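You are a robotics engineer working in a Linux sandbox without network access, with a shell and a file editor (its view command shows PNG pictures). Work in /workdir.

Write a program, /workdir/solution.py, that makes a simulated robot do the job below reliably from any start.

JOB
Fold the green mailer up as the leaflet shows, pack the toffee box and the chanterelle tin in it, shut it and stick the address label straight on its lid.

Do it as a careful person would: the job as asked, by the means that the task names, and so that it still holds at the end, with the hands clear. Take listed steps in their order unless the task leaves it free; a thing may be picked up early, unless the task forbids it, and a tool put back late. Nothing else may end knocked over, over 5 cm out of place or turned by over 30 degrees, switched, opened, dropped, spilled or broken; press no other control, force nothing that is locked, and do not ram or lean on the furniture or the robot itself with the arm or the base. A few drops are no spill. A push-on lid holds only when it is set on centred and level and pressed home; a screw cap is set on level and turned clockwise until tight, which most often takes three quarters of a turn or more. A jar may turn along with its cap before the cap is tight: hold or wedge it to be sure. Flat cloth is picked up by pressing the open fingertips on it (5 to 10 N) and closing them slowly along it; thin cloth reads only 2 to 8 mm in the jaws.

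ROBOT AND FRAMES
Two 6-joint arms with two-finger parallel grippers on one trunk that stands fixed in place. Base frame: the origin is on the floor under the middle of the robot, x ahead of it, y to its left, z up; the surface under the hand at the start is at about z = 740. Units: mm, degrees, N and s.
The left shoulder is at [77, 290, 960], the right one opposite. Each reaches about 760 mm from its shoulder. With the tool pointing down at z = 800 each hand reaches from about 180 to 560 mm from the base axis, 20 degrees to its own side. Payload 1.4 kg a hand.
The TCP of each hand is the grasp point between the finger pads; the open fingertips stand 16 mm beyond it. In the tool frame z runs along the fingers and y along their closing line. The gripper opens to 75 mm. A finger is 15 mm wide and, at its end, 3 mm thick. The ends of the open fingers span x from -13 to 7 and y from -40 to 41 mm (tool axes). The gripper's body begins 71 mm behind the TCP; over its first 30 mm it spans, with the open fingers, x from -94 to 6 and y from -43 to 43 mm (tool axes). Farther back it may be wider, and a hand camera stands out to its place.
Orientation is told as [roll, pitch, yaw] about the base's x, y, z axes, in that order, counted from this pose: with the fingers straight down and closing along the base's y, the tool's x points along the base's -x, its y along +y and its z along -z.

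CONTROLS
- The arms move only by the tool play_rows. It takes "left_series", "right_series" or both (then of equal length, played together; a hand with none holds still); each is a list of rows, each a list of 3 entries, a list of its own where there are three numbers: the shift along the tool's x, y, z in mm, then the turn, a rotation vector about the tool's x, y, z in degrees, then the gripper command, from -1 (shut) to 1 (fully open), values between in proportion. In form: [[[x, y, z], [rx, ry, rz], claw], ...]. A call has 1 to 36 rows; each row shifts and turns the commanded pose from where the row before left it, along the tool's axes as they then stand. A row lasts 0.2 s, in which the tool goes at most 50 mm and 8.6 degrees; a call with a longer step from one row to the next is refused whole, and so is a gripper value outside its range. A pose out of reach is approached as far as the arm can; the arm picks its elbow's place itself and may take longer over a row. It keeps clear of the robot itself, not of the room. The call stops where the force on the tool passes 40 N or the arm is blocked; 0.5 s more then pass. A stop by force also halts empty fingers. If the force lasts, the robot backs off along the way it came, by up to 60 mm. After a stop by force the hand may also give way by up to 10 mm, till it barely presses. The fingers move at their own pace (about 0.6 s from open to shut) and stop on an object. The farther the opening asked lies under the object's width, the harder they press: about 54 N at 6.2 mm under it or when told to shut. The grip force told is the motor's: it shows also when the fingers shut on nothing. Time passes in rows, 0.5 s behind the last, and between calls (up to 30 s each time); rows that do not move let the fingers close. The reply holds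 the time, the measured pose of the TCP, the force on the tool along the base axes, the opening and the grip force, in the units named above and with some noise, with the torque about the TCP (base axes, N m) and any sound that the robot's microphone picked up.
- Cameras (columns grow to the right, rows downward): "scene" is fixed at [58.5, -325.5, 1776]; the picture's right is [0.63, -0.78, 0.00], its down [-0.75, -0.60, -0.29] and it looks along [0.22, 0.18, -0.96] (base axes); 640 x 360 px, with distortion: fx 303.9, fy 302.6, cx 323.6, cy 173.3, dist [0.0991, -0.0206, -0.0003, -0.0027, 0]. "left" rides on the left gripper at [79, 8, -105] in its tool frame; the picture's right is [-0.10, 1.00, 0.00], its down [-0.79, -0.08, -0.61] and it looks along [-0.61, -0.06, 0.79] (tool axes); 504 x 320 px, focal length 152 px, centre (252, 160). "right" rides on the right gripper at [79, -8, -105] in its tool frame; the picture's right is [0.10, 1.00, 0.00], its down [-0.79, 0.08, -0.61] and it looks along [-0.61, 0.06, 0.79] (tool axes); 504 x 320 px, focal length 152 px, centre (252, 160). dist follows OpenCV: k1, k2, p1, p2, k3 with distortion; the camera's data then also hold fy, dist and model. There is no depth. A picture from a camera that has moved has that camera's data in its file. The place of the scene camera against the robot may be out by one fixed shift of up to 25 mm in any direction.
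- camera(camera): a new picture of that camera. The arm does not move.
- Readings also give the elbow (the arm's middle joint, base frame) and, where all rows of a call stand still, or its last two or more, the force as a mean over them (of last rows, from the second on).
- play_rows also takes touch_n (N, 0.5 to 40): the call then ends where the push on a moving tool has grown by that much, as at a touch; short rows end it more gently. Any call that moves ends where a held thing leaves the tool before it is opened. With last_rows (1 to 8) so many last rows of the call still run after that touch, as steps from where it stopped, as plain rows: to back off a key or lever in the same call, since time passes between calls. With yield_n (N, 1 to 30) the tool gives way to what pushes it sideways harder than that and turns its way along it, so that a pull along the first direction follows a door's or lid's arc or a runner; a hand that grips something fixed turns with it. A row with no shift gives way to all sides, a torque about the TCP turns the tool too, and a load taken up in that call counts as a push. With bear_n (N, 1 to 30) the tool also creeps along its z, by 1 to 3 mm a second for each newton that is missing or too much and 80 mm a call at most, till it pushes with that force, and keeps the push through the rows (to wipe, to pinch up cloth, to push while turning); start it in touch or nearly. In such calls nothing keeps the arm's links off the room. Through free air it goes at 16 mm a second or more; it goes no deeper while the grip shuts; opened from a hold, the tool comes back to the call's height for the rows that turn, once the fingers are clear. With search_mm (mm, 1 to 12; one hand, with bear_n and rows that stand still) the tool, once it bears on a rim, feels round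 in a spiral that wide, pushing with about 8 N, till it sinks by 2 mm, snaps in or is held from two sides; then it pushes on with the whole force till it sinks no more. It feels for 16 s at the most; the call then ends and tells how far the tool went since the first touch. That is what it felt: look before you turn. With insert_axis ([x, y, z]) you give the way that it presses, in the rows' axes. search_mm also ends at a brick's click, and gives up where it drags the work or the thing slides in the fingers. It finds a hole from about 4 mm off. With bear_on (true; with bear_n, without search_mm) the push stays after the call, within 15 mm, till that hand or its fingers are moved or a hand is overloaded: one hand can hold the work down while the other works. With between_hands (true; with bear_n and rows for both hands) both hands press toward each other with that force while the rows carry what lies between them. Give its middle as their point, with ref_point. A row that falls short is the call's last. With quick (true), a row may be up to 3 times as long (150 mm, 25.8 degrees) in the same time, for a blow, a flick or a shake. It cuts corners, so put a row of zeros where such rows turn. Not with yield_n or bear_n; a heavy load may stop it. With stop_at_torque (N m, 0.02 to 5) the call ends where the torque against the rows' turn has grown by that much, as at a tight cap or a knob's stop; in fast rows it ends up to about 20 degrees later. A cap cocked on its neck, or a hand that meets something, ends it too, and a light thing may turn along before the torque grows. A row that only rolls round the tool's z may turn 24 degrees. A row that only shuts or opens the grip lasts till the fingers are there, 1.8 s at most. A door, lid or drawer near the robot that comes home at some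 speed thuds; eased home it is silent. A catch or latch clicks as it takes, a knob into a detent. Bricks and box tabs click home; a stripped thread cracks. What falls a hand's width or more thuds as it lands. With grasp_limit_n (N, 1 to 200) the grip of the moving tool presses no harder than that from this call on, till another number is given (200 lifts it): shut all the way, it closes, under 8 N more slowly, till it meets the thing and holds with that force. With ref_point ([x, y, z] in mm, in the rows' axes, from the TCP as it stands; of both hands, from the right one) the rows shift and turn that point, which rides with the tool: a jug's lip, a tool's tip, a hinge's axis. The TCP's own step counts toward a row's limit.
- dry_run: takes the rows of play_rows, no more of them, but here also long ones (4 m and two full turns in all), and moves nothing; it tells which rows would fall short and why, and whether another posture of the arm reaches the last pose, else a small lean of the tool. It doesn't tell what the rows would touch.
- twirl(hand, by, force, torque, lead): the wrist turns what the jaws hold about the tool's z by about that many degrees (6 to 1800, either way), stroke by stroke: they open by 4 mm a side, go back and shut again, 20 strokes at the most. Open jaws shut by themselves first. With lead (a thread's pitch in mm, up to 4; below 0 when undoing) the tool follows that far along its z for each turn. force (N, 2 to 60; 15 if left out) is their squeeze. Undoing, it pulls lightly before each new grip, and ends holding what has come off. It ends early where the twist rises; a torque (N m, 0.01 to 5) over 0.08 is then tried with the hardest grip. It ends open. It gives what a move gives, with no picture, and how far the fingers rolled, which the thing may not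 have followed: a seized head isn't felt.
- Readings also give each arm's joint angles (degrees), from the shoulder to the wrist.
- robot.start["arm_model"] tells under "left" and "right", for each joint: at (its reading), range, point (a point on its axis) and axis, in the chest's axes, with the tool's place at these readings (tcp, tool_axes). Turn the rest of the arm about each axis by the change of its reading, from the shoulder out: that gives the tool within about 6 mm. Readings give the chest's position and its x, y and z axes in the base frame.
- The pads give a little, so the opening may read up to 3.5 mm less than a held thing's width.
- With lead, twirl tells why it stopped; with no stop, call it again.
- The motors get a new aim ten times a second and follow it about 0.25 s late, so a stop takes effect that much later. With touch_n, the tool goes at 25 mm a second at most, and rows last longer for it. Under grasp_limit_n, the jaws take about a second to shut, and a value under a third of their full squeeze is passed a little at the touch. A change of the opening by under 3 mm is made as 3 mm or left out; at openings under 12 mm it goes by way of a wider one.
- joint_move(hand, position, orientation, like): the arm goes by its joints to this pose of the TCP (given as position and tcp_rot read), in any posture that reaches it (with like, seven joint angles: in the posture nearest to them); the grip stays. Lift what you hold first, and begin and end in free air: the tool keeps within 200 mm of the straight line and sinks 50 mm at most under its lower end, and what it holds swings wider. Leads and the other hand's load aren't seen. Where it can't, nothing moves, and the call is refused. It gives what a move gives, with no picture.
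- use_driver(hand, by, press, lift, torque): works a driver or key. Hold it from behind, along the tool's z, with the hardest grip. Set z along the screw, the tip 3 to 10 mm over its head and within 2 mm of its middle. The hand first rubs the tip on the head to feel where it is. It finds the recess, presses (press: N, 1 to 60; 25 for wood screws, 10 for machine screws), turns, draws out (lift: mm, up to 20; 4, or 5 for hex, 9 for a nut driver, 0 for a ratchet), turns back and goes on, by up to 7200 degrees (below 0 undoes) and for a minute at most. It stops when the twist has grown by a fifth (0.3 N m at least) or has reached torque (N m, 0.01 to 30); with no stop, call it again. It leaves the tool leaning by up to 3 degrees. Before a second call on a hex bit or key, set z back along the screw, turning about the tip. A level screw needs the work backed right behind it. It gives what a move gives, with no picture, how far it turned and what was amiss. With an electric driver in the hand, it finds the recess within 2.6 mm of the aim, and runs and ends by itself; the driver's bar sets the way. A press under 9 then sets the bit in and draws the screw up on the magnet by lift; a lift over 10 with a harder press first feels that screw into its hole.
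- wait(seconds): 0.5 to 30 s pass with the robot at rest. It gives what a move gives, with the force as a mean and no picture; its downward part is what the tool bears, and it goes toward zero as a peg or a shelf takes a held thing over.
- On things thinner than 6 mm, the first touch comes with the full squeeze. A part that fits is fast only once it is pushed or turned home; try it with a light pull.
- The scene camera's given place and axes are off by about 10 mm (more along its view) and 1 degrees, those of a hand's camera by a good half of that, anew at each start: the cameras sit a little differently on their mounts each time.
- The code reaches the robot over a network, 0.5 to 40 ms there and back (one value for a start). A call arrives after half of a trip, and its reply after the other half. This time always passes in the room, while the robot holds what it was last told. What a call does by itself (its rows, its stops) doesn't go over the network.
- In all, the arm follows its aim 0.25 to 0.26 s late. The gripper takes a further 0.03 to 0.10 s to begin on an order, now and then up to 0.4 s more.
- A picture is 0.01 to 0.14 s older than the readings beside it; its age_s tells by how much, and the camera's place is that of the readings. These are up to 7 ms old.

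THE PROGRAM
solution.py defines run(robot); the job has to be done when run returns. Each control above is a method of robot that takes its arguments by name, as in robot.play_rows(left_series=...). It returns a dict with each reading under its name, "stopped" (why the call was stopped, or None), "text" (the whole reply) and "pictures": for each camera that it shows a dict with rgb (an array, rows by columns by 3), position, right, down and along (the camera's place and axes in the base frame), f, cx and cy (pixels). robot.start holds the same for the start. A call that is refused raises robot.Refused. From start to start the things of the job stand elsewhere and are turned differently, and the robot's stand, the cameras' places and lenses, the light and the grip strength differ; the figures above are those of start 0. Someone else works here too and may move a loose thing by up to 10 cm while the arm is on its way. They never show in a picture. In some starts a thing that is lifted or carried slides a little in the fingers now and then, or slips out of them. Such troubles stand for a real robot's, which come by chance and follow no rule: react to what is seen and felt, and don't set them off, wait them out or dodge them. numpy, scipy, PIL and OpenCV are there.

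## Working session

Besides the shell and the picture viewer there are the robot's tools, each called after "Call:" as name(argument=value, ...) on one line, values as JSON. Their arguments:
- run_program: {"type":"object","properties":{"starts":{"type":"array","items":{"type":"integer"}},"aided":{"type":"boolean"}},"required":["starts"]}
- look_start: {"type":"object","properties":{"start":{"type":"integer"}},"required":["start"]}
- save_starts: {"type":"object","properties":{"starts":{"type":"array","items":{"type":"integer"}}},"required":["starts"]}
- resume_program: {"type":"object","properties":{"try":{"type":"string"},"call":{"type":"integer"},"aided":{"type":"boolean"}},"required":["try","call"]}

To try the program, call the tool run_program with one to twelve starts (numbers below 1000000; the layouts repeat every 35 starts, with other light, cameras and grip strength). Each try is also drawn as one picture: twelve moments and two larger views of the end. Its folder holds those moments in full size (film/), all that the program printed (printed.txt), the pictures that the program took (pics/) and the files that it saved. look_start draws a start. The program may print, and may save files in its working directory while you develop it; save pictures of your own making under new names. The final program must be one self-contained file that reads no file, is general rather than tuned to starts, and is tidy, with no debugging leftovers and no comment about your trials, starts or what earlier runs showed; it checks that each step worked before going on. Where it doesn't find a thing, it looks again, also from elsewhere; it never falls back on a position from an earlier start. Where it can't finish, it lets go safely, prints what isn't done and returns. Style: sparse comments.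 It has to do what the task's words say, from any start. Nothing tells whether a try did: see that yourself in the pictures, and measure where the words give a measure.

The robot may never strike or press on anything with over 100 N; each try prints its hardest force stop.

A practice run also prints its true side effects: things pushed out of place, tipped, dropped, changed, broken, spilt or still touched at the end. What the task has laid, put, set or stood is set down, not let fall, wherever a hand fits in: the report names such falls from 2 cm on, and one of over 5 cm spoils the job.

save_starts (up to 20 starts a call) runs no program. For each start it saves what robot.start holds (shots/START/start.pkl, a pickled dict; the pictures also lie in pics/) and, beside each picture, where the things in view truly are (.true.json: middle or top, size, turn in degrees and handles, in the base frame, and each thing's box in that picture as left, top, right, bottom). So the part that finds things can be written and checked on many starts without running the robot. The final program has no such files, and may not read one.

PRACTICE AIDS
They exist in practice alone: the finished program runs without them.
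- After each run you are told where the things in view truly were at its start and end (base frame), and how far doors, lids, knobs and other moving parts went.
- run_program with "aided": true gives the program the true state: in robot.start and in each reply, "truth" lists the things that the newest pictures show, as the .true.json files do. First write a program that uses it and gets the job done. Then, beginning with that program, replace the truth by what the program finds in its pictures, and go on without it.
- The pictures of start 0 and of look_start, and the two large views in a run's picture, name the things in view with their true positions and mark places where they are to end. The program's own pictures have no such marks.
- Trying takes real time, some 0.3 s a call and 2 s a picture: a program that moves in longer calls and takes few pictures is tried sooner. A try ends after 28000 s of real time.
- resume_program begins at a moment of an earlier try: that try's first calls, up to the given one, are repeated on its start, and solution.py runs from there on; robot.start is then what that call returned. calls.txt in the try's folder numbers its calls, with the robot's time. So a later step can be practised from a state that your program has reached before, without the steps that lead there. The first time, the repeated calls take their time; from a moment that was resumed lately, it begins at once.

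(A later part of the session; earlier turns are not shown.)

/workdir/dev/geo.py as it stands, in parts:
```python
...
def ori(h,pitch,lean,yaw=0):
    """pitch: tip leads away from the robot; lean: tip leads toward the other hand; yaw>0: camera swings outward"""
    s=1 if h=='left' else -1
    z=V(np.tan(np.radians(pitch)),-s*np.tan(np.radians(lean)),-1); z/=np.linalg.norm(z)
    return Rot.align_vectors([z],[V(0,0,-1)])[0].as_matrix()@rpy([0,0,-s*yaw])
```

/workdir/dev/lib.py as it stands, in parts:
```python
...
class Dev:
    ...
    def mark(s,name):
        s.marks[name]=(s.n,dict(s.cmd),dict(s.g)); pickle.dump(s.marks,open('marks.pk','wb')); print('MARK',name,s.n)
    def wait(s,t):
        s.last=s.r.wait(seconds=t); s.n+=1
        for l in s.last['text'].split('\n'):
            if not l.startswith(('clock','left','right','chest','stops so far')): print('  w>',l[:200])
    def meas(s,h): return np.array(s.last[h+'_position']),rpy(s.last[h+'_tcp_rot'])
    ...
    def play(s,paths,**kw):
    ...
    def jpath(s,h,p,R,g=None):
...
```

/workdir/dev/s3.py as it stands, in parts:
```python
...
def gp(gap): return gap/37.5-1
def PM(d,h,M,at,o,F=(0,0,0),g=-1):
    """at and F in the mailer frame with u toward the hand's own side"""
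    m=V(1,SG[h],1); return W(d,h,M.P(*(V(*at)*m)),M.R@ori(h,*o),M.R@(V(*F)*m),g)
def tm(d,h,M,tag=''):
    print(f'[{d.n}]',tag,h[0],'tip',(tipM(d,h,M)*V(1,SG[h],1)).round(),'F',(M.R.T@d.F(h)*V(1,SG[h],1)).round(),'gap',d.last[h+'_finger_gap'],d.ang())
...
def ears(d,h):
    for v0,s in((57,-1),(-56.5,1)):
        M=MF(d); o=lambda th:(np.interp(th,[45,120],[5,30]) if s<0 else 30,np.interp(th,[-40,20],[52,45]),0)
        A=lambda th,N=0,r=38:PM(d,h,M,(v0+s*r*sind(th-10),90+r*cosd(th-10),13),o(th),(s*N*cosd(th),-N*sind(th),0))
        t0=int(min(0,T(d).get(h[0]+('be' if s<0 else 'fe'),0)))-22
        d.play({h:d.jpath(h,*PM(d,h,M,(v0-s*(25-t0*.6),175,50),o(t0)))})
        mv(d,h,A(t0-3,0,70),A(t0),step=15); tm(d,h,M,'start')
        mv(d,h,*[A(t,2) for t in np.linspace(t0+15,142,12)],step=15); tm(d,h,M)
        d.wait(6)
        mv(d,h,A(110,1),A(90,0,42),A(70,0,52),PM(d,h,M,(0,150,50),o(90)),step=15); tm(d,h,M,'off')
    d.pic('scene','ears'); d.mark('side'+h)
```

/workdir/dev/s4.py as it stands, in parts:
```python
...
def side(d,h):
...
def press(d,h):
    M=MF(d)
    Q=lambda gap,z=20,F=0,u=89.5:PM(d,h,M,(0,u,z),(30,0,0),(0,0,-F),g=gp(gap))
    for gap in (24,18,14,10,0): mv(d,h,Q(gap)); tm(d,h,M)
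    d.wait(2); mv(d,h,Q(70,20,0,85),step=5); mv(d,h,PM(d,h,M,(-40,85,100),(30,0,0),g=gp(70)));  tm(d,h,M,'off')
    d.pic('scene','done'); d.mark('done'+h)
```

Call:
resume_program(try="045_start10", call=85, aided=true)

```text
start 10: the program crashed; ended at 216 s after 13 calls; force stops 1, the hardest at 40 N; side effects: parcel left side is still touched; parcel left inner is still touched; picture: runs/046_start10/film.png
truly, at the start (base frame, mm): green mailer middle [448.0, 16.0, 741.0], turned -179.0 degrees; toffee box middle [595.0, 214.0, 749.0], turned -37.0 degrees; green mailer inside top [448.0, 12.0, 743.0], turned -179.0 degrees; chanterelle tin middle [458.0, 313.0, 749.0], turned -46.0 degrees; address label middle [569.0, -438.0, 815.0], turned -77.0 degrees; green mailer right back ear middle [334.0, -70.0, 741.0], turned to 0.0 degrees (shut 90.0, open 0.0); green mailer right lid wing middle [345.0, -158.0, 741.0], turned to 0.0 degrees (shut 90.0, open 0.0); green mailer right outer wall middle [324.0, 15.0, 741.0], turned to -0.0 degrees (shut 90.0, open 0.0); green mailer right wall top middle [290.0, 15.0, 741.0], turned to -0.0 degrees (shut 90.0, open 0.0); green mailer right inner wall middle [256.0, 14.0, 741.0], turned to -0.0 degrees (shut 90.0, open 0.0); green mailer back wall middle [448.0, -71.0, 741.0], turned to -0.0 degrees (shut 90.0, open 0.0); green mailer lid middle [449.0, -156.0, 741.0], turned to -0.0 degrees (shut 90.0, open 0.0); green mailer right front ear middle [332.0, 101.0, 741.0], turned to -0.0 degrees (shut 90.0, open 0.0); green mailer tuck flap middle [450.0, -238.0, 741.0], turned to -0.0 degrees (shut 90.0, open 0.0); green mailer front wall middle [447.0, 103.0, 741.0], turned to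 0.0 degrees (shut 90.0, open 0.0); green mailer left lid wing middle [554.0, -156.0, 741.0], turned to 0.0 degrees (shut 90.0, open 0.0)
truly, at the end (base frame, mm): green mailer middle [443.0, -55.0, 745.0], turned -87.0 degrees; toffee box middle [595.0, 214.0, 749.0], turned -37.0 degrees; green mailer inside top [447.0, -55.0, 746.0], turned -87.0 degrees; chanterelle tin middle [458.0, 313.0, 749.0], turned -46.0 degrees; address label middle [569.0, -438.0, 815.0], turned -77.0 degrees; green mailer left inner wall middle [439.0, 33.0, 773.0], turned to 92.5 degrees (shut 90.0, open 0.0); green mailer left outer wall middle [439.0, 40.0, 772.0], turned to 89.6 degrees (shut 90.0, open 0.0); green mailer left wall top middle [439.0, 37.0, 803.0], turned to 88.0 degrees (shut 90.0, open 0.0); green mailer left front ear middle [408.0, 35.0, 771.0], turned to 89.5 degrees (shut 90.0, open 0.0); green mailer left back ear middle [472.0, 38.0, 772.0], turned to 89.5 degrees (shut 90.0, open 0.0); green mailer right lid wing middle [543.0, -151.0, 851.0], turned to 0.2 degrees (shut 90.0, open 0.0); green mailer right back ear middle [521.0, -160.0, 777.0], turned to -39.3 degrees (shut 90.0, open 0.0); green mailer front wall middle [387.0, -56.0, 775.0], turned to 89.5 degrees (shut 90.0, open 0.0); green mailer back wall middle [501.0, -51.0, 775.0], turned to 88.0 degrees (shut 90.0, open 0.0); green mailer right inner wall middle [452.0, -246.0, 752.0], turned to -0.0 degrees (shut 90.0, open 0.0); green mailer left lid wing middle [534.0, 57.0, 844.0], turned to -0.2 degrees (shut 90.0, open 0.0)
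truly, parts that move: green mailer right back ear turns from 90 (shut) to 0 (open) degrees: 0 at the start, -40.3 to 0 on the way, -39.3 at the end; green mailer right lid wing turns from 90 (shut) to 0 (open) degrees: 0 at the start, 0 to 0.2 on the way, 0.2 at the end; green mailer right outer wall turns from 90 (shut) to 0 (open) degrees: -0 at the start, -0 to 2.7 on the way, -0 at the end; green mailer right wall top turns from 90 (shut) to 0 (open) degrees: -0 at the start, -0 to 1.2 on the way, 1.1 at the end; green mailer right inner wall turns from 90 (shut) to 0 (open) degrees: -0 at the start, -0 to -0 on the way, -0 at the end; green mailer back wall turns from 90 (shut) to 0 (open) degrees: -0 at the start, -0 to 92.5 on the way, 88 at the end; green mailer lid turns from 90 (shut) to 0 (open) degrees: -0 at the start, -46.2 to -0 on the way, -38.8 at the end; green mailer right front ear turns from 90 (shut) to 0 (open) degrees: -0 at the start, -0.5 to -0 on the way, -0.5 at the end
  > 87 ['heard: click, click']
[88] 10 l tip [-12.  89.  64.] F [ 1. -0. 12.] gap 0.0 M[440, -54, 742] -90 t0 bw=88 fw=90 lbe=90 lfe=90 liw=98 low=90 lwt=82 rbe=-39 row=1
[89] 22 l tip [-15.  91.  61.] F [-1.  1. 20.] gap 0.0 M[440, -54, 742] -90 t0 bw=88 fw=90 lbe=90 lfe=90 liw=92 low=90 lwt=87 rbe=-39 row=1
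[90]  l tip [-10.  90.  85.] F [-1. -0. -3.] gap 0.0 M[440, -54, 742] -90 t0 bw=88 fw=90 lbe=90 lfe=90 liw=92 low=90 lwt=88 l=-39 row=1
[96]  l tip [-3. 91. 23.] F [ 4. -3. 12.] gap 8.6 M[444, -55, 745] -87 t2 bw=88 fw=90 lbe=90 lfe=90 liw=92 low=90 lwt=88 l=-39
  unreachable right [ 548.5 -237.   800.4] [49.9 -3.2  1.5] -999 4
  > 98 ['right hand out of reach, approached as far as the arm can: row 6 (row 6: joint 4 at its end (1 is at the shoulder); short by 9.0 mm and 1.0 degrees)']
Traceback (most recent call last):
  File "solution.py", line 12, in run
    ears(d,H); side(d,H)
    ~~~~^^^^^
  File "<string>", line 29, in ears
  File "<string>", line 56, in play
RuntimeError: short
```

```bash
cd /workdir
cat > /tmp/t.py <<'E'
exec(open('/workdir/dev/geo.py').read())
k=KIN['left']
for le in (0,45):
 for y in (-50,100,250):
  print('lean',le,'y',y)
  for z in (10,100,200):
    row=[]
    for x in (280,340,400,460,520,580,640):
        ok=[pi for pi in range(-20,86,5) if k.ik(V(x,y,740+z)-ori('left',pi,le)@TIP,ori('left',pi,le))[1]>5]
        row.append(f'{min(ok):3d}..{max(ok):2d}' if ok else '   -   ')
    print(f'  z{z:3d}',' '.join(row))
E
python /tmp/t.py
```

```text
lean 0 y -50
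  z 10 -20..85 -15..85   0..85  10..85  25..85  40..85  50..85
  z100 -15..85  -5..85   5..85  15..85  30..85  40..85  55..85
  z200   5..85  10..85  20..85  30..85  40..85  50..85  60..85
lean 0 y 100
  z 10 -20..75 -20..70 -20..70 -10..75   5..75  20..80  30..85
  z100 -20..80 -20..80 -10..80   0..80  10..85  20..85  35..85
  z200 -10..85  -5..85   0..85  10..85  20..85  30..85  40..85
lean 0 y 250
  z 10 -20..30 -20..45 -20..60 -15..65  -5..70  10..75  25..80
  z100 -20..45 -20..55 -20..65 -10..75   0..80  15..85  25..85
  z200 -15..70 -10..70  -5..80   5..85  10..85  20..85  35..85
lean 45 y -50
  z 10 -20..85 -20..80 -20..80 -20..85   0..85  15..85  35..85
  z100 -20..85 -20..85 -20..85 -15..85   0..85  20..85  35..85
  z200 -20..85 -20..85 -20..85 -10..85  10..85  25..85  45..85
lean 45 y 100
  z 10 -20..40 -20..50 -20..60 -20..65 -10..70  10..80  25..85
  z100 -20..45 -20..60 -20..75 -20..75  -5..80  10..85  30..85
  z200 -20..85 -20..85 -20..85 -10..85   5..85  20..85  35..85
lean 45 y 250
  z 10 -20..45 -20..55 -20..60 -15..65   0..70  15..75  30..80
  z100 -20..50 -20..55 -20..70 -10..75   5..75  15..80  30..85
  z200 -15..70 -10..70   0..75   5..85  15..85  25..85  40..85
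```

```bash
cd /workdir
sed -i 's/np.interp(th,\[45,120\],\[5,30\])/np.interp(th,[45,120],[15,30])/' dev/s3.py
python - <<'E'
s=open('dev/s4.py').read()
a=s.index("    for gap in (24,18,14,10,0)")
s=s[:a]+'''    for gap in (24,18,14,0): mv(d,h,Q(gap)); tm(d,h,M)
    d.wait(1); mv(d,h,Q(40,20,0,89.5),step=5); o=(25,0,0); mv(d,h,PM(d,h,M,(-10,89.5,85),o,g=gp(40))); mv(d,h,PM(d,h,M,(-10,89.5,85),o));  tm(d,h,M,'off')
    mv(d,h,PM(d,h,M,(-10,89.5,64),o),step=8); mv(d,h,PM(d,h,M,(-10,89.5,64),o,(0,0,-20)),step=5); mv(d,h,PM(d,h,M,(-10,89.5,95),o)); tm(d,h,M)
    d.pic('scene','done'); d.mark('done'+h)
'''
open('dev/s4.py','w').write(s)
E
cat > solution.py <<'E'
exec(open('/workdir/dev/s4.py').read())
def run(robot):
    d=Dev(robot,(45,'doneleft')); d.n=90; d.cmd['left']=d.meas('left'); d.cmd['right']=pickle.load(open('/workdir/runs/046_start10/log.pk','rb'))[4]['cmd']['right'];d.cmd['left']=pickle.load(open('/workdir/runs/046_start10/log.pk','rb'))[4]['cmd']['left']
    M=MF(d); h='left'; H='right'
    o=(30,0,0)
    mv(d,h,PM(d,h,M,(-10,89.5,85),o,g=gp(45))); mv(d,h,PM(d,h,M,(0,89.5,25),o,g=gp(45)),step=15)
    mv(d,H,(*d.cmd[H][:2],gp(36))); mv(d,H,PM(d,H,M,(-60,90,95),(0,40,90),g=gp(36)),step=15)
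    mv(d,h,PM(d,h,M,(0,89.5,25),o)); tm(d,h,M); mv(d,h,PM(d,h,M,(0,89.5,25),o,(0,0,-6))); tm(d,h,M)
    d.play({H:d.jpath(H,*PM(d,H,M,(0,190,90),(10,45,0)))})
    ears(d,H); side(d,H)
E
```

```text
(no output)
```

Call:
resume_program(try="046_start10", call=90, aided=true)

```text
start 10: the program ran to its end; ended at 274 s after 41 calls; force stops 0; side effects: parcel left side is still touched; parcel left inner is still touched; picture: runs/047_start10/film.png
truly, at the start (base frame, mm): green mailer middle [448.0, 16.0, 741.0], turned -179.0 degrees; toffee box middle [595.0, 214.0, 749.0], turned -37.0 degrees; green mailer inside top [448.0, 12.0, 743.0], turned -179.0 degrees; chanterelle tin middle [458.0, 313.0, 749.0], turned -46.0 degrees; address label middle [569.0, -438.0, 815.0], turned -77.0 degrees; green mailer right back ear middle [334.0, -70.0, 741.0], turned to 0.0 degrees (shut 90.0, open 0.0); green mailer right lid wing middle [345.0, -158.0, 741.0], turned to 0.0 degrees (shut 90.0, open 0.0); green mailer right outer wall middle [324.0, 15.0, 741.0], turned to -0.0 degrees (shut 90.0, open 0.0); green mailer right wall top middle [290.0, 15.0, 741.0], turned to -0.0 degrees (shut 90.0, open 0.0); green mailer right inner wall middle [256.0, 14.0, 741.0], turned to -0.0 degrees (shut 90.0, open 0.0); green mailer back wall middle [448.0, -71.0, 741.0], turned to -0.0 degrees (shut 90.0, open 0.0); green mailer lid middle [449.0, -156.0, 741.0], turned to -0.0 degrees (shut 90.0, open 0.0); green mailer right front ear middle [332.0, 101.0, 741.0], turned to -0.0 degrees (shut 90.0, open 0.0); green mailer tuck flap middle [450.0, -238.0, 741.0], turned to -0.0 degrees (shut 90.0, open 0.0); green mailer front wall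 middle [447.0, 103.0, 741.0], turned to 0.0 degrees (shut 90.0, open 0.0); green mailer left lid wing middle [554.0, -156.0, 741.0], turned to 0.0 degrees (shut 90.0, open 0.0)
truly, at the end (base frame, mm): green mailer middle [441.0, -41.0, 741.0], turned -87.0 degrees; toffee box middle [595.0, 214.0, 749.0], turned -37.0 degrees; green mailer inside top [445.0, -40.0, 743.0], turned -87.0 degrees; chanterelle tin middle [458.0, 313.0, 749.0], turned -46.0 degrees; address label middle [569.0, -438.0, 815.0], turned -77.0 degrees; green mailer left inner wall middle [437.0, 46.0, 773.0], turned to 92.5 degrees (shut 90.0, open 0.0); green mailer left outer wall middle [436.0, 52.0, 772.0], turned to 90.4 degrees (shut 90.0, open 0.0); green mailer left wall top middle [436.0, 49.0, 803.0], turned to 88.0 degrees (shut 90.0, open 0.0); green mailer left front ear middle [405.0, 48.0, 771.0], turned to 89.9 degrees (shut 90.0, open 0.0); green mailer right lid wing middle [532.0, -141.0, 849.0], turned to 4.1 degrees (shut 90.0, open 0.0); green mailer right front ear middle [413.0, -135.0, 771.0], turned to 83.9 degrees (shut 90.0, open 0.0); green mailer front wall middle [384.0, -43.0, 772.0], turned to 89.5 degrees (shut 90.0, open 0.0); green mailer right back ear middle [483.0, -145.0, 771.0], turned to 50.3 degrees (shut 90.0, open 0.0); green mailer back wall middle [497.0, -38.0, 772.0], turned to 89.6 degrees (shut 90.0, open 0.0); green mailer left lid wing middle [524.0, 68.0, 848.0], turned to -0.2 degrees (shut 90.0, open 0.0); green mailer lid middle [528.0, -36.0, 848.0], turned to -33.9 degrees (shut 90.0, open 0.0)
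truly, parts that move: green mailer right back ear turns from 90 (shut) to 0 (open) degrees: 0 at the start, -49.1 to 108.8 on the way, 50.3 at the end; green mailer right lid wing turns from 90 (shut) to 0 (open) degrees: 0 at the start, 0 to 16.9 on the way, 4.1 at the end; green mailer right outer wall turns from 90 (shut) to 0 (open) degrees: -0 at the start, -0.1 to 4 on the way, 0 at the end; green mailer right wall top turns from 90 (shut) to 0 (open) degrees: -0 at the start, -0 to -0 on the way, -0 at the end; green mailer right inner wall turns from 90 (shut) to 0 (open) degrees: -0 at the start, -0 to 11.5 on the way, 11.5 at the end; green mailer back wall turns from 90 (shut) to 0 (open) degrees: -0 at the start, -0 to 89.8 on the way, 89.6 at the end; green mailer lid turns from 90 (shut) to 0 (open) degrees: -0 at the start, -38.8 to -0 on the way, -33.9 at the end; green mailer right front ear turns from 90 (shut) to 0 (open) degrees: -0 at the start, -0.5 to 144.4 on the way, 83.9 at the end
 14. 136.  59.] F [ 3. -0. -2.] gap 0.0 M[445, -41, 741] -86 t0 fw=90 lbe=90 lfe=90 liw=92 low=90 lwt=88 rbe=63 rlw=4
[104] start r tip [-64. 105.  23.] F [-2.  2.  2.] gap 0.0 M[444, -41, 741] -86 t0 bw=90 fw=90 lbe=90 lfe=90 liw=92 low=90 lwt=88 rbe=63 rfe=19
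[105]  r tip [-19.  48.  29.] F [ 4.  1. -2.] gap 0.0 M[444, -41, 741] -86 t0 bw=90 fw=90 lbe=90 lfe=90 liw=92 low=90 lwt=88 rbe=63 rfe=144
[107] off r tip [ 15. 135.  61.] F [ 3. -0. -3.] gap 0.0 M[444, -42, 741] -86 t0 fw=90 lbe=90 lfe=90 liw=92 low=90 lwt=88 rbe=50 rfe=84 rlw=4
MARK sideright 108
[110] roll l tip [-0. 91. 25.] F [ 1. -2. -2.] gap 8.6 M[441, -44, 749] -87 t4 bw=90 fw=90 lbe=90 lfe=90 liw=92 low=90 lwt=88 rbe=50
[111] under r tip [ 23. 203.   5.] F [ 3.  8. -1.] gap 0.0 M[443, -30, 744] -86 t2 bw=90 fw=90 lbe=90 lfe=90 liw=92 low=90 lwt=88 rbe=50 riw=2 row=3
[113] 45 r tip [ 11. 158.  82.] F [ 3.  1. -0.] gap 0.0 M[440, -39, 741] -87 t0 fw=90 lbe=90 lfe=90 liw=92 low=90 lwt=88 rbe=50 rfe=84 riw=12 rlw=4
[114] 90 r tip [  8.  84. 123.] F [ 3. -0. -2.] gap 0.0 M[440, -39, 741] -87 t0 bw=90 fw=90 lbe=90 lfe=90 liw=92 low=90 lwt=88 rbe=50 rfe=84 rlw=4
MARK rollright 115
[116] 45 r tip [  9.  86. 100.] F [-3.  1.  1.] gap 74.0 M[440, -40, 741] -87 t0 bw=90 fw=90 lbe=90 lfe=90 liw=92 low=90 lwt=88 rbe=50 rfe=84 rlw=4
[117] 100 r tip [ 5. 75. 70.] F [-5.  2. -0.] gap 74.0 M[440, -40, 741] -87 t0 bw=90 fw=90 lbe=90 lfe=90 liw=92 low=90 lwt=88 rbe=50 rfe=84 rlw=4
[118]  r tip [ 8. 78. 32.] F [-1. -1.  2.] gap 74.0 M[441, -40, 741] -87 t0 bw=90 fw=90 lbe=90 lfe=90 liw=92 low=90 lwt=88 rbe=50 rfe=84 riw=12
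MARK pressright 119
[120]  r tip [14. 74. 36.] F [-1. -0. -1.] gap 24.0 M[441, -40, 741] -87 t0 bw=90 fw=90 lbe=90 lfe=90 liw=92 low=90 lwt=88 rbe=50 rfe=84 rlw=4
[121]  r tip [15. 73. 37.] F [ 0. -0.  1.] gap 18.0 M[441, -40, 741] -87 t0 bw=90 fw=90 lbe=90 lfe=90 liw=92 low=90 lwt=88 rbe=50 rfe=84 rlw=4
[122]  r tip [15. 73. 37.] F [-0. -0. -0.] gap 14.0 M[441, -40, 741] -87 t0 bw=90 fw=90 lbe=90 lfe=90 liw=92 low=90 lwt=88 rbe=50 rfe=84 rlw=4
[123]  r tip [14. 74. 36.] F [ 2. -1. -1.] gap 0.0 M[441, -40, 741] -87 t0 bw=90 fw=90 lbe=90 lfe=90 liw=92 low=90 lwt=88 rbe=50 rfe=84 rlw=4
[127] off r tip [  2.  79. 101.] F [-1.  1. -0.] gap 0.0 M[441, -40, 741] -87 t0 bw=90 fw=90 lbe=90 lfe=90 liw=92 low=90 lwt=88 rbe=50 rfe=84 rlw=4
[130]  r tip [ -0.  80. 111.] F [-3.  2. -1.] gap 0.0 M[441, -41, 741] -87 t0 bw=90 fw=90 lbe=90 lfe=90 liw=92 low=90 lwt=88 rbe=50 rfe=84 rlw=4
MARK doneright 131
```

```bash
cd /workdir; ls; cat dev/lib.py; cat dev/st.py
```

```text
dev
pics
runs
shots
solution.py
start0
import numpy as np, pickle, os, time
from scipy.spatial.transform import Rotation as Rot, Slerp
np.set_printoptions(precision=1,suppress=True,linewidth=160)
R0=np.diag([-1.,1,-1])
def rpy(r): return Rot.from_euler('xyz',r,degrees=True).as_matrix()@R0
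def to_rpy(R): return Rot.from_matrix(R@R0).as_euler('xyz',degrees=True)
def rot(axis,deg):
    a=np.array(axis,float); return Rot.from_rotvec(a/np.linalg.norm(a)*deg,degrees=True).as_matrix()
def V(*a): return np.array(a,float)
exec(open('/workdir/dev/kin.py').read())
class Dev:
    def __init__(s,robot,res=None):
        s.r=robot; s.last=robot.start; s.log=[]; s.marks={}
        s.cmd={h:s.meas(h) for h in ('left','right')}
        s.g={h:s.last[h+'_finger_gap']/37.5-1 for h in ('left','right')}
        s.g={h:float(np.clip(v,-1,1)) for h,v in s.g.items()}
        s.n=0
        st=robot.start if 'arm_model' in robot.start else pickle.load(open('/workdir/shots/28/start.pkl','rb'))
        s.kin={h:Kin(st,h) for h in ('left','right')}
        if res:
            import glob
            s.marks=pickle.load(open(glob.glob(f'/workdir/runs/{res[0]:03d}_*/marks.pk')[0],'rb'))
            s.n,s.cmd,s.g=s.marks[res[1]]; s.cmd=dict(s.cmd); s.g=dict(s.g)
    def mark(s,name):
        s.marks[name]=(s.n,dict(s.cmd),dict(s.g)); pickle.dump(s.marks,open('marks.pk','wb')); print('MARK',name,s.n)
    def wait(s,t):
        s.last=s.r.wait(seconds=t); s.n+=1
        for l in s.last['text'].split('\n'):
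            if not l.startswith(('clock','left','right','chest','stops so far')): print('  w>',l[:200])
    def meas(s,h): return np.array(s.last[h+'_position']),rpy(s.last[h+'_tcp_rot'])
    def F(s,h): return np.array(s.last[h+'_contact_force'])
    def rows(s,h,path,start=None):
        p,R=start or s.cmd[h]; out=[]
        for q,Q,g in path:
            out.append([[float(v) for v in R.T@(q-p)],[float(v) for v in Rot.from_matrix(R.T@Q).as_rotvec(degrees=True)],float(g)])
            p,R=q,Q
        return out
    def line(s,h,p,R=None,g=None,step=30,ang=7,n=None,start=None):
        p0,Ra=start or s.cmd[h]; p=np.array(p,float); R=Ra if R is None else R; g=s.g[h] if g is None else g
        rv=Rot.from_matrix(Ra.T@R).as_rotvec(degrees=True)
        n=n or int(max(np.linalg.norm(p-p0)/step,np.linalg.norm(rv)/ang))+1
        return [(p0+(p-p0)*i/n,Ra@Rot.from_rotvec(rv*i/n,degrees=True).as_matrix(),g) for i in range(1,n+1)]
    def play(s,paths,**kw):
        n=max(len(p) for p in paths.values())
        paths={h:p+[p[-1]]*(n-len(p)) for h,p in paths.items()}
        for i in range(0,n,36):
            r=s.r.play_rows(**{h+'_series':s.rows(h,p[i:i+36]) for h,p in paths.items()},**kw); s.n+=1
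            s.last=r; s.log.append({k:v for k,v in r.items() if k not in('pictures','truth','text')})
            for h,p in paths.items():
                e=p[i:i+36][-1]; s.cmd[h]=e[:2]; s.g[h]=e[2]
            s.log[-1]['cmd']=dict(s.cmd); pickle.dump(s.log,open('log.pk','wb'))
            extra=[l for l in r['text'].split('\n') if not l.startswith(('clock','left_','right_','chest','left joints','right joints','stops so far'))]
            if extra: print('  >',s.n,[e[:200] for e in extra])
            if r['stopped'] or any('short' in e for e in extra):
                for h in paths: s.cmd[h]=s.meas(h)
                if not r['stopped'] and not getattr(s,'lax',0): raise RuntimeError('short')
                break
        return r
    def go(s,h,p,R=None,g=None,step=30,ang=7,n=None,**kw):
        return s.play({h:s.line(h,p,R,g,step,ang,n)},**kw)
    def q(s,h): return np.radians(np.array(s.last[h+'_joint angles'])[[0,1,3,4,5,6]])
    def jpath(s,h,p,R,g=None):
        k=s.kin[h];g=s.g[h] if g is None else g;p=np.array(p,float)
        q0,_,_=k.ik(*s.cmd[h],s.q(h));q1,m,j=k.ik(p,R)
        if m<1: print('  unreachable',h,p,to_rpy(R),m,j)
        n=2
        while True:
            P=[k.fk(q0+(q1-q0)*i/n) for i in range(n+1)]
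            if all(np.linalg.norm(a[0]-b[0])<35 and Rot.from_matrix(a[1].T@b[1]).magnitude()<0.13 for a,b in zip(P,P[1:])): break
            n+=1+n//5
        return [(a,b,g) for a,b in P[1:-1]]+[(p,R,g)]
    def jgo(s,h,p,R,g=None): return s.play({h:s.jpath(h,p,R,g)})
    def show(s,h,tag=''):
        p,R=s.meas(h)
        print(f'[{s.n}]',tag,h[0],'err',p-s.cmd[h][0],Rot.from_matrix(R@s.cmd[h][1].T).as_rotvec(degrees=True),'F',s.F(h),'gap',s.last[h+'_finger_gap'],s.ang())
    def pic(s,c,name=None):
        r=s.r.camera(camera=c); s.n+=1; p=r['pictures'][c]; s.last={**s.last,'truth':r.get('truth',[])}
        s.truth={t['name'].replace('green mailer ',''):t for t in r.get('truth',[])}
        if name:
            pickle.dump(dict(pic=p,read={k:v for k,v in s.last.items() if k not in('pictures','truth')},truth=s.truth),open(f'{name}_{c}.pkl','wb'))
        return p
    def angles(s,t=None): print('   ',s.ang(t))
    def ang(s,t=None):
        t=t or {t['name'].replace('green mailer ',''):t for t in s.last.get('truth',[])}
        m=t.get('green mailer',{})
        ab=lambda k:''.join(w[0] for w in k.split())
        return (f"M{[int(v) for v in m['centre']]} {m['yaw']:.0f} t{m['tilt']} " if m else '')+' '.join(f"{ab(k)}={v['now']:.0f}" for k,v in sorted(t.items()) if 'now' in v and abs(v['now'])>0.5)
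def tcp(R,pt,at): return np.array(at,float)-R@np.array(pt,float)
class Frame:
    def __init__(s,c,yaw): s.c=V(c[0],c[1],740); s.R=rot([0,0,1],yaw+90)
    def P(s,*a): return s.c+s.R@V(*a)
    def O(s,r): return s.R@rpy(r)
def land(d,h,press=4,depth=30,verbose=False):
    p=d.cmd[h][0].copy()
    for i in range(int(depth/3)):
        p=p-[0,0,3]; d.play({h:d.line(h,p,n=1)})
        lag=d.meas(h)[0][2]-p[2]
        if verbose: d.show(h,'land')
        if lag>press: break
    return d.meas(h)[0][2]
def T(d): return {''.join(w[0] for w in t['name'].replace('green mailer ','').split()):t.get('now') for t in d.last.get('truth',[])}
def MF(d):
    m=[t for t in d.last['truth'] if t['name']=='green mailer'][0]; return Frame(m['centre'],m['yaw'])
def still(d,h,n=2): return d.play({h:[(*d.cmd[h],d.g[h])]*n})
STIFF=np.array([400,360,300,14,14,11.])
TIP=V(1.5,0,16)
def W(d,h,at,R,F=(0,0,0),g=-1,pt=TIP):
    p=np.array(at,float)-R@pt; F=np.array(F,float)
    if F.any():
        k=d.kin[h]; q,m,j=k.ik(p,R,d.q(h)); p0,R0_,P,A=k.fk(q,True)
        p1,R1=k.fk(q+np.cross(A,(at-P)/1000)@F/STIFF); p,R=p+p1-p0,R1@R0_.T@R
    return p,R,g
def chain(d,h,ws,step=30,ang=7):
    out=[];s=d.cmd[h]
    for w in ws: out+=d.line(h,*w,step=step,ang=ang,start=s); s=w[:2]
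    return out
def mv(d,h,*ws,step=30,ang=7,**kw): return d.play({h:chain(d,h,ws,step,ang)},**kw)
def tipM(d,h,M,pt=TIP):
    p,R=d.meas(h); return M.R.T@(p+R@pt-M.c)
def st(d,h,M,tag=''):
    p,R=d.meas(h); z=M.R.T@R[:,2]
    print(f'[{d.n}]',tag,h[0],'tip',tipM(d,h,M),'lean',np.degrees([np.arctan2(z[0],-z[2]),np.arctan2(z[1],-z[2])]).round(),'F',(M.R.T@d.F(h)).round(),d.ang())
def sind(a): return np.sin(np.radians(a))
def cosd(a): return np.cos(np.radians(a))
exec(open('/workdir/dev/lib.py').read())
Z=V(0,0,1)
OTHER={'left':'right','right':'left'}
def tool(h,e,lean,pitch=0):
    """closing line along e (horizontal), tip leading along e by lean; pitch: tip leading away from the camera side"""
    yaw=np.degrees(np.arctan2(e[1],e[0]))-90; nat=-25 if h=='left' else 25
    yaw=(yaw-nat+90)%180-90+nat
    return rot(np.cross(e,Z),lean)@rpy([0,-pitch,yaw])
class Flap:
    """o: point on the hinge at table level, e: from the free edge toward the hinge"""
    def __init__(s,d,h,o,e,pitch=0): s.d,s.h,s.o,s.e,s.pitch=d,h,o,e,pitch
    def P(s,x,z,lean,N=0,U=0,g=-1): return W(s.d,s.h,s.o+s.e*x+Z*z,tool(s.h,s.e,lean,s.pitch),s.e*N+Z*U,g)
    def A(s,th,r,lean,N=0,off=4): return s.P(-r*cosd(th)-off*sind(th),r*sind(th)-off*cosd(th),lean,N*sind(th),N*cosd(th))
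def up(d,h,dz=60):
    p,R=d.meas(h); return (p+Z*dz,R,d.g[h])
def hold(d,h,at,e,lean,F=22,enter=None):
    f=Flap(d,h,at,e); a=lean if enter is None else enter
    mv(d,h,f.P(0,25,a)); mv(d,h,f.P(0,8,a),f.P(0,3,a,0,-5),f.P(0,3,a,0,-12),f.P(0,3,lean,2,-F),step=8)
    return f
def nudge(d,h,o,e,L,key,N=11,top=27):
    f=Flap(d,h,o,e); a=-12
    for rep in range(5):
        mv(d,h,f.P(-L-18,25,a),f.P(-L-7,4,a),f.P(-L-7,0,a,0,-5),f.P(-L-2,0,a,3,-5),f.P(-L-2,0,a,N,-5),step=12)
        A=lambda th,N=N:f.P(-2-L*cosd(th),L*sind(th)+2,min(a,-2-th),N)
        mv(d,h,*[A(t) for t in range(3,top+1,3)]); print('nudge',key,T(d).get(key),f.e@(d.meas(h)[0]+d.meas(h)[1]@TIP-o))
        if T(d)[key]>15: d.wait(3); mv(d,h,A(18,8),A(9,4),A(4,0),f.P(-L-18,15,a)); return
        mv(d,h,f.P(-L-5,25,a))
def step2(d):
    d.pic('scene'); M=MF(d); v=M.R[:,0]; hf='left' if v[1]<0 else 'right'; hb=OTHER[hf]
    U=-30*np.sign(M.R[0,1])
    d.play({hf:d.jpath(hf,*Flap(d,hf,M.P(-56.5,U,0),v).P(-80,60,-5)),hb:d.jpath(hb,*Flap(d,hb,M.P(5,U,0),-v).P(0,60,45))})
    f=hold(d,hb,M.P(5,U,0),-v,45); M=MF(d)
    nudge(d,hf,M.P(-56.5,U,0),v,61,'fw')
    mv(d,hb,f.P(0,3,45),f.P(0,50,45))
    d.play({hb:chain(d,hb,[Flap(d,hb,M.P(228,U,0),-v).P(-75,60,-5)]),hf:chain(d,hf,[up(d,hf,30),Flap(d,hf,M.P(165,U,0),v).P(0,50,45)])})
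    M=MF(d); f=hold(d,hf,M.P(170,U,0),v,45); M=MF(d); d.pic('scene')
    nudge(d,hb,M.P(228,U,0),-v,52,'tf'); d.pic(hb,'tf')
    mv(d,hf,f.P(0,3,45),f.P(0,40,45)); M=MF(d)
    f=hold(d,hf,M.P(-40,U,0),v,48); M=MF(d); d.mark('back')
    back(d)
def back(d):
    M=MF(d); v=M.R[:,0]; hf='left' if v[1]<0 else 'right'; hb=OTHER[hf];U=-30*np.sign(M.R[0,1])
    b=Flap(d,hb,M.P(56.5,U,0),-v)
    mv(d,hb,b.P(-240,15,35),b.P(-230,2,35),b.P(-214,2,35),step=15); st(d,hb,M,'under')
    for th,r,lean,N in ((15,210,35,1),(30,205,45,1),(45,200,60,1),(60,185,63,1),(75,130,63,2),(85,80,55,3),(95,52,50,5),(120,50,42,5),(135,50,38,5),(148,50,35,5)):
        mv(d,hb,b.A(th,r,lean,N),step=20); st(d,hb,M,th)
    d.pic('scene','roof'); d.wait(8)
    mv(d,hb,b.A(120,50,42,2),b.A(95,50,50),b.A(75,55,55),b.P(-90,50,55),step=20); st(d,hb,M,'off')
    f=Flap(d,hf,M.P(-40,U,0),v); mv(d,hf,f.P(0,3,48),f.P(-10,40,48),f.P(-100,30,35)); d.pic('scene','back'); st(d,hf,M); d.mark('front')
def front(d):
    M=MF(d); v=M.R[:,0]; hf='left' if v[1]<0 else 'right'; hb=OTHER[hf];U=-30*np.sign(M.R[0,1])
    f=Flap(d,hb,M.P(0,U,0),-v)
    g=Flap(d,hb,M.P(0,U,0),-v,35); g2=Flap(d,hb,M.P(0,U,0),-v,20)
    mv(d,hb,g.P(-130,120,30),g.P(-130,245,15),g.P(20,245,0),g.P(20,150,0),g2.P(20,60,0),f.P(15,30,0)); st(d,hb,M)
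    mv(d,hb,f.P(0,8,0),f.P(0,3,0,0,-5),f.P(0,3,0,0,-15),f.P(0,3,36,2,-20),step=8); st(d,hb,M)
    M=MF(d); b=Flap(d,hf,M.P(-56.5,U-25,0),v)
    mv(d,hf,b.P(-78,15,35),b.P(-68,2,35),b.P(-56,2,35),step=15); st(d,hf,M,'under')
    mv(d,hf,*[b.A(t,52,35,4) for t in (20,40,60,80,100,120,135,148)],step=15); st(d,hf,M,'over'); d.pic('scene','over'); d.wait(8)
    mv(d,hf,b.A(120,52,35,2),b.A(95,52,35),b.A(70,55,35),b.P(-70,60,30),step=20); st(d,hf,M,'off')
    mv(d,hb,f.P(0,3,0,0,-10),f.P(0,3,0),f.P(10,100,0),step=10); st(d,hb,M); d.pic('scene','up'); d.pic(hb,'up');d.pic(hf,'up'); d.mark('turn')
```

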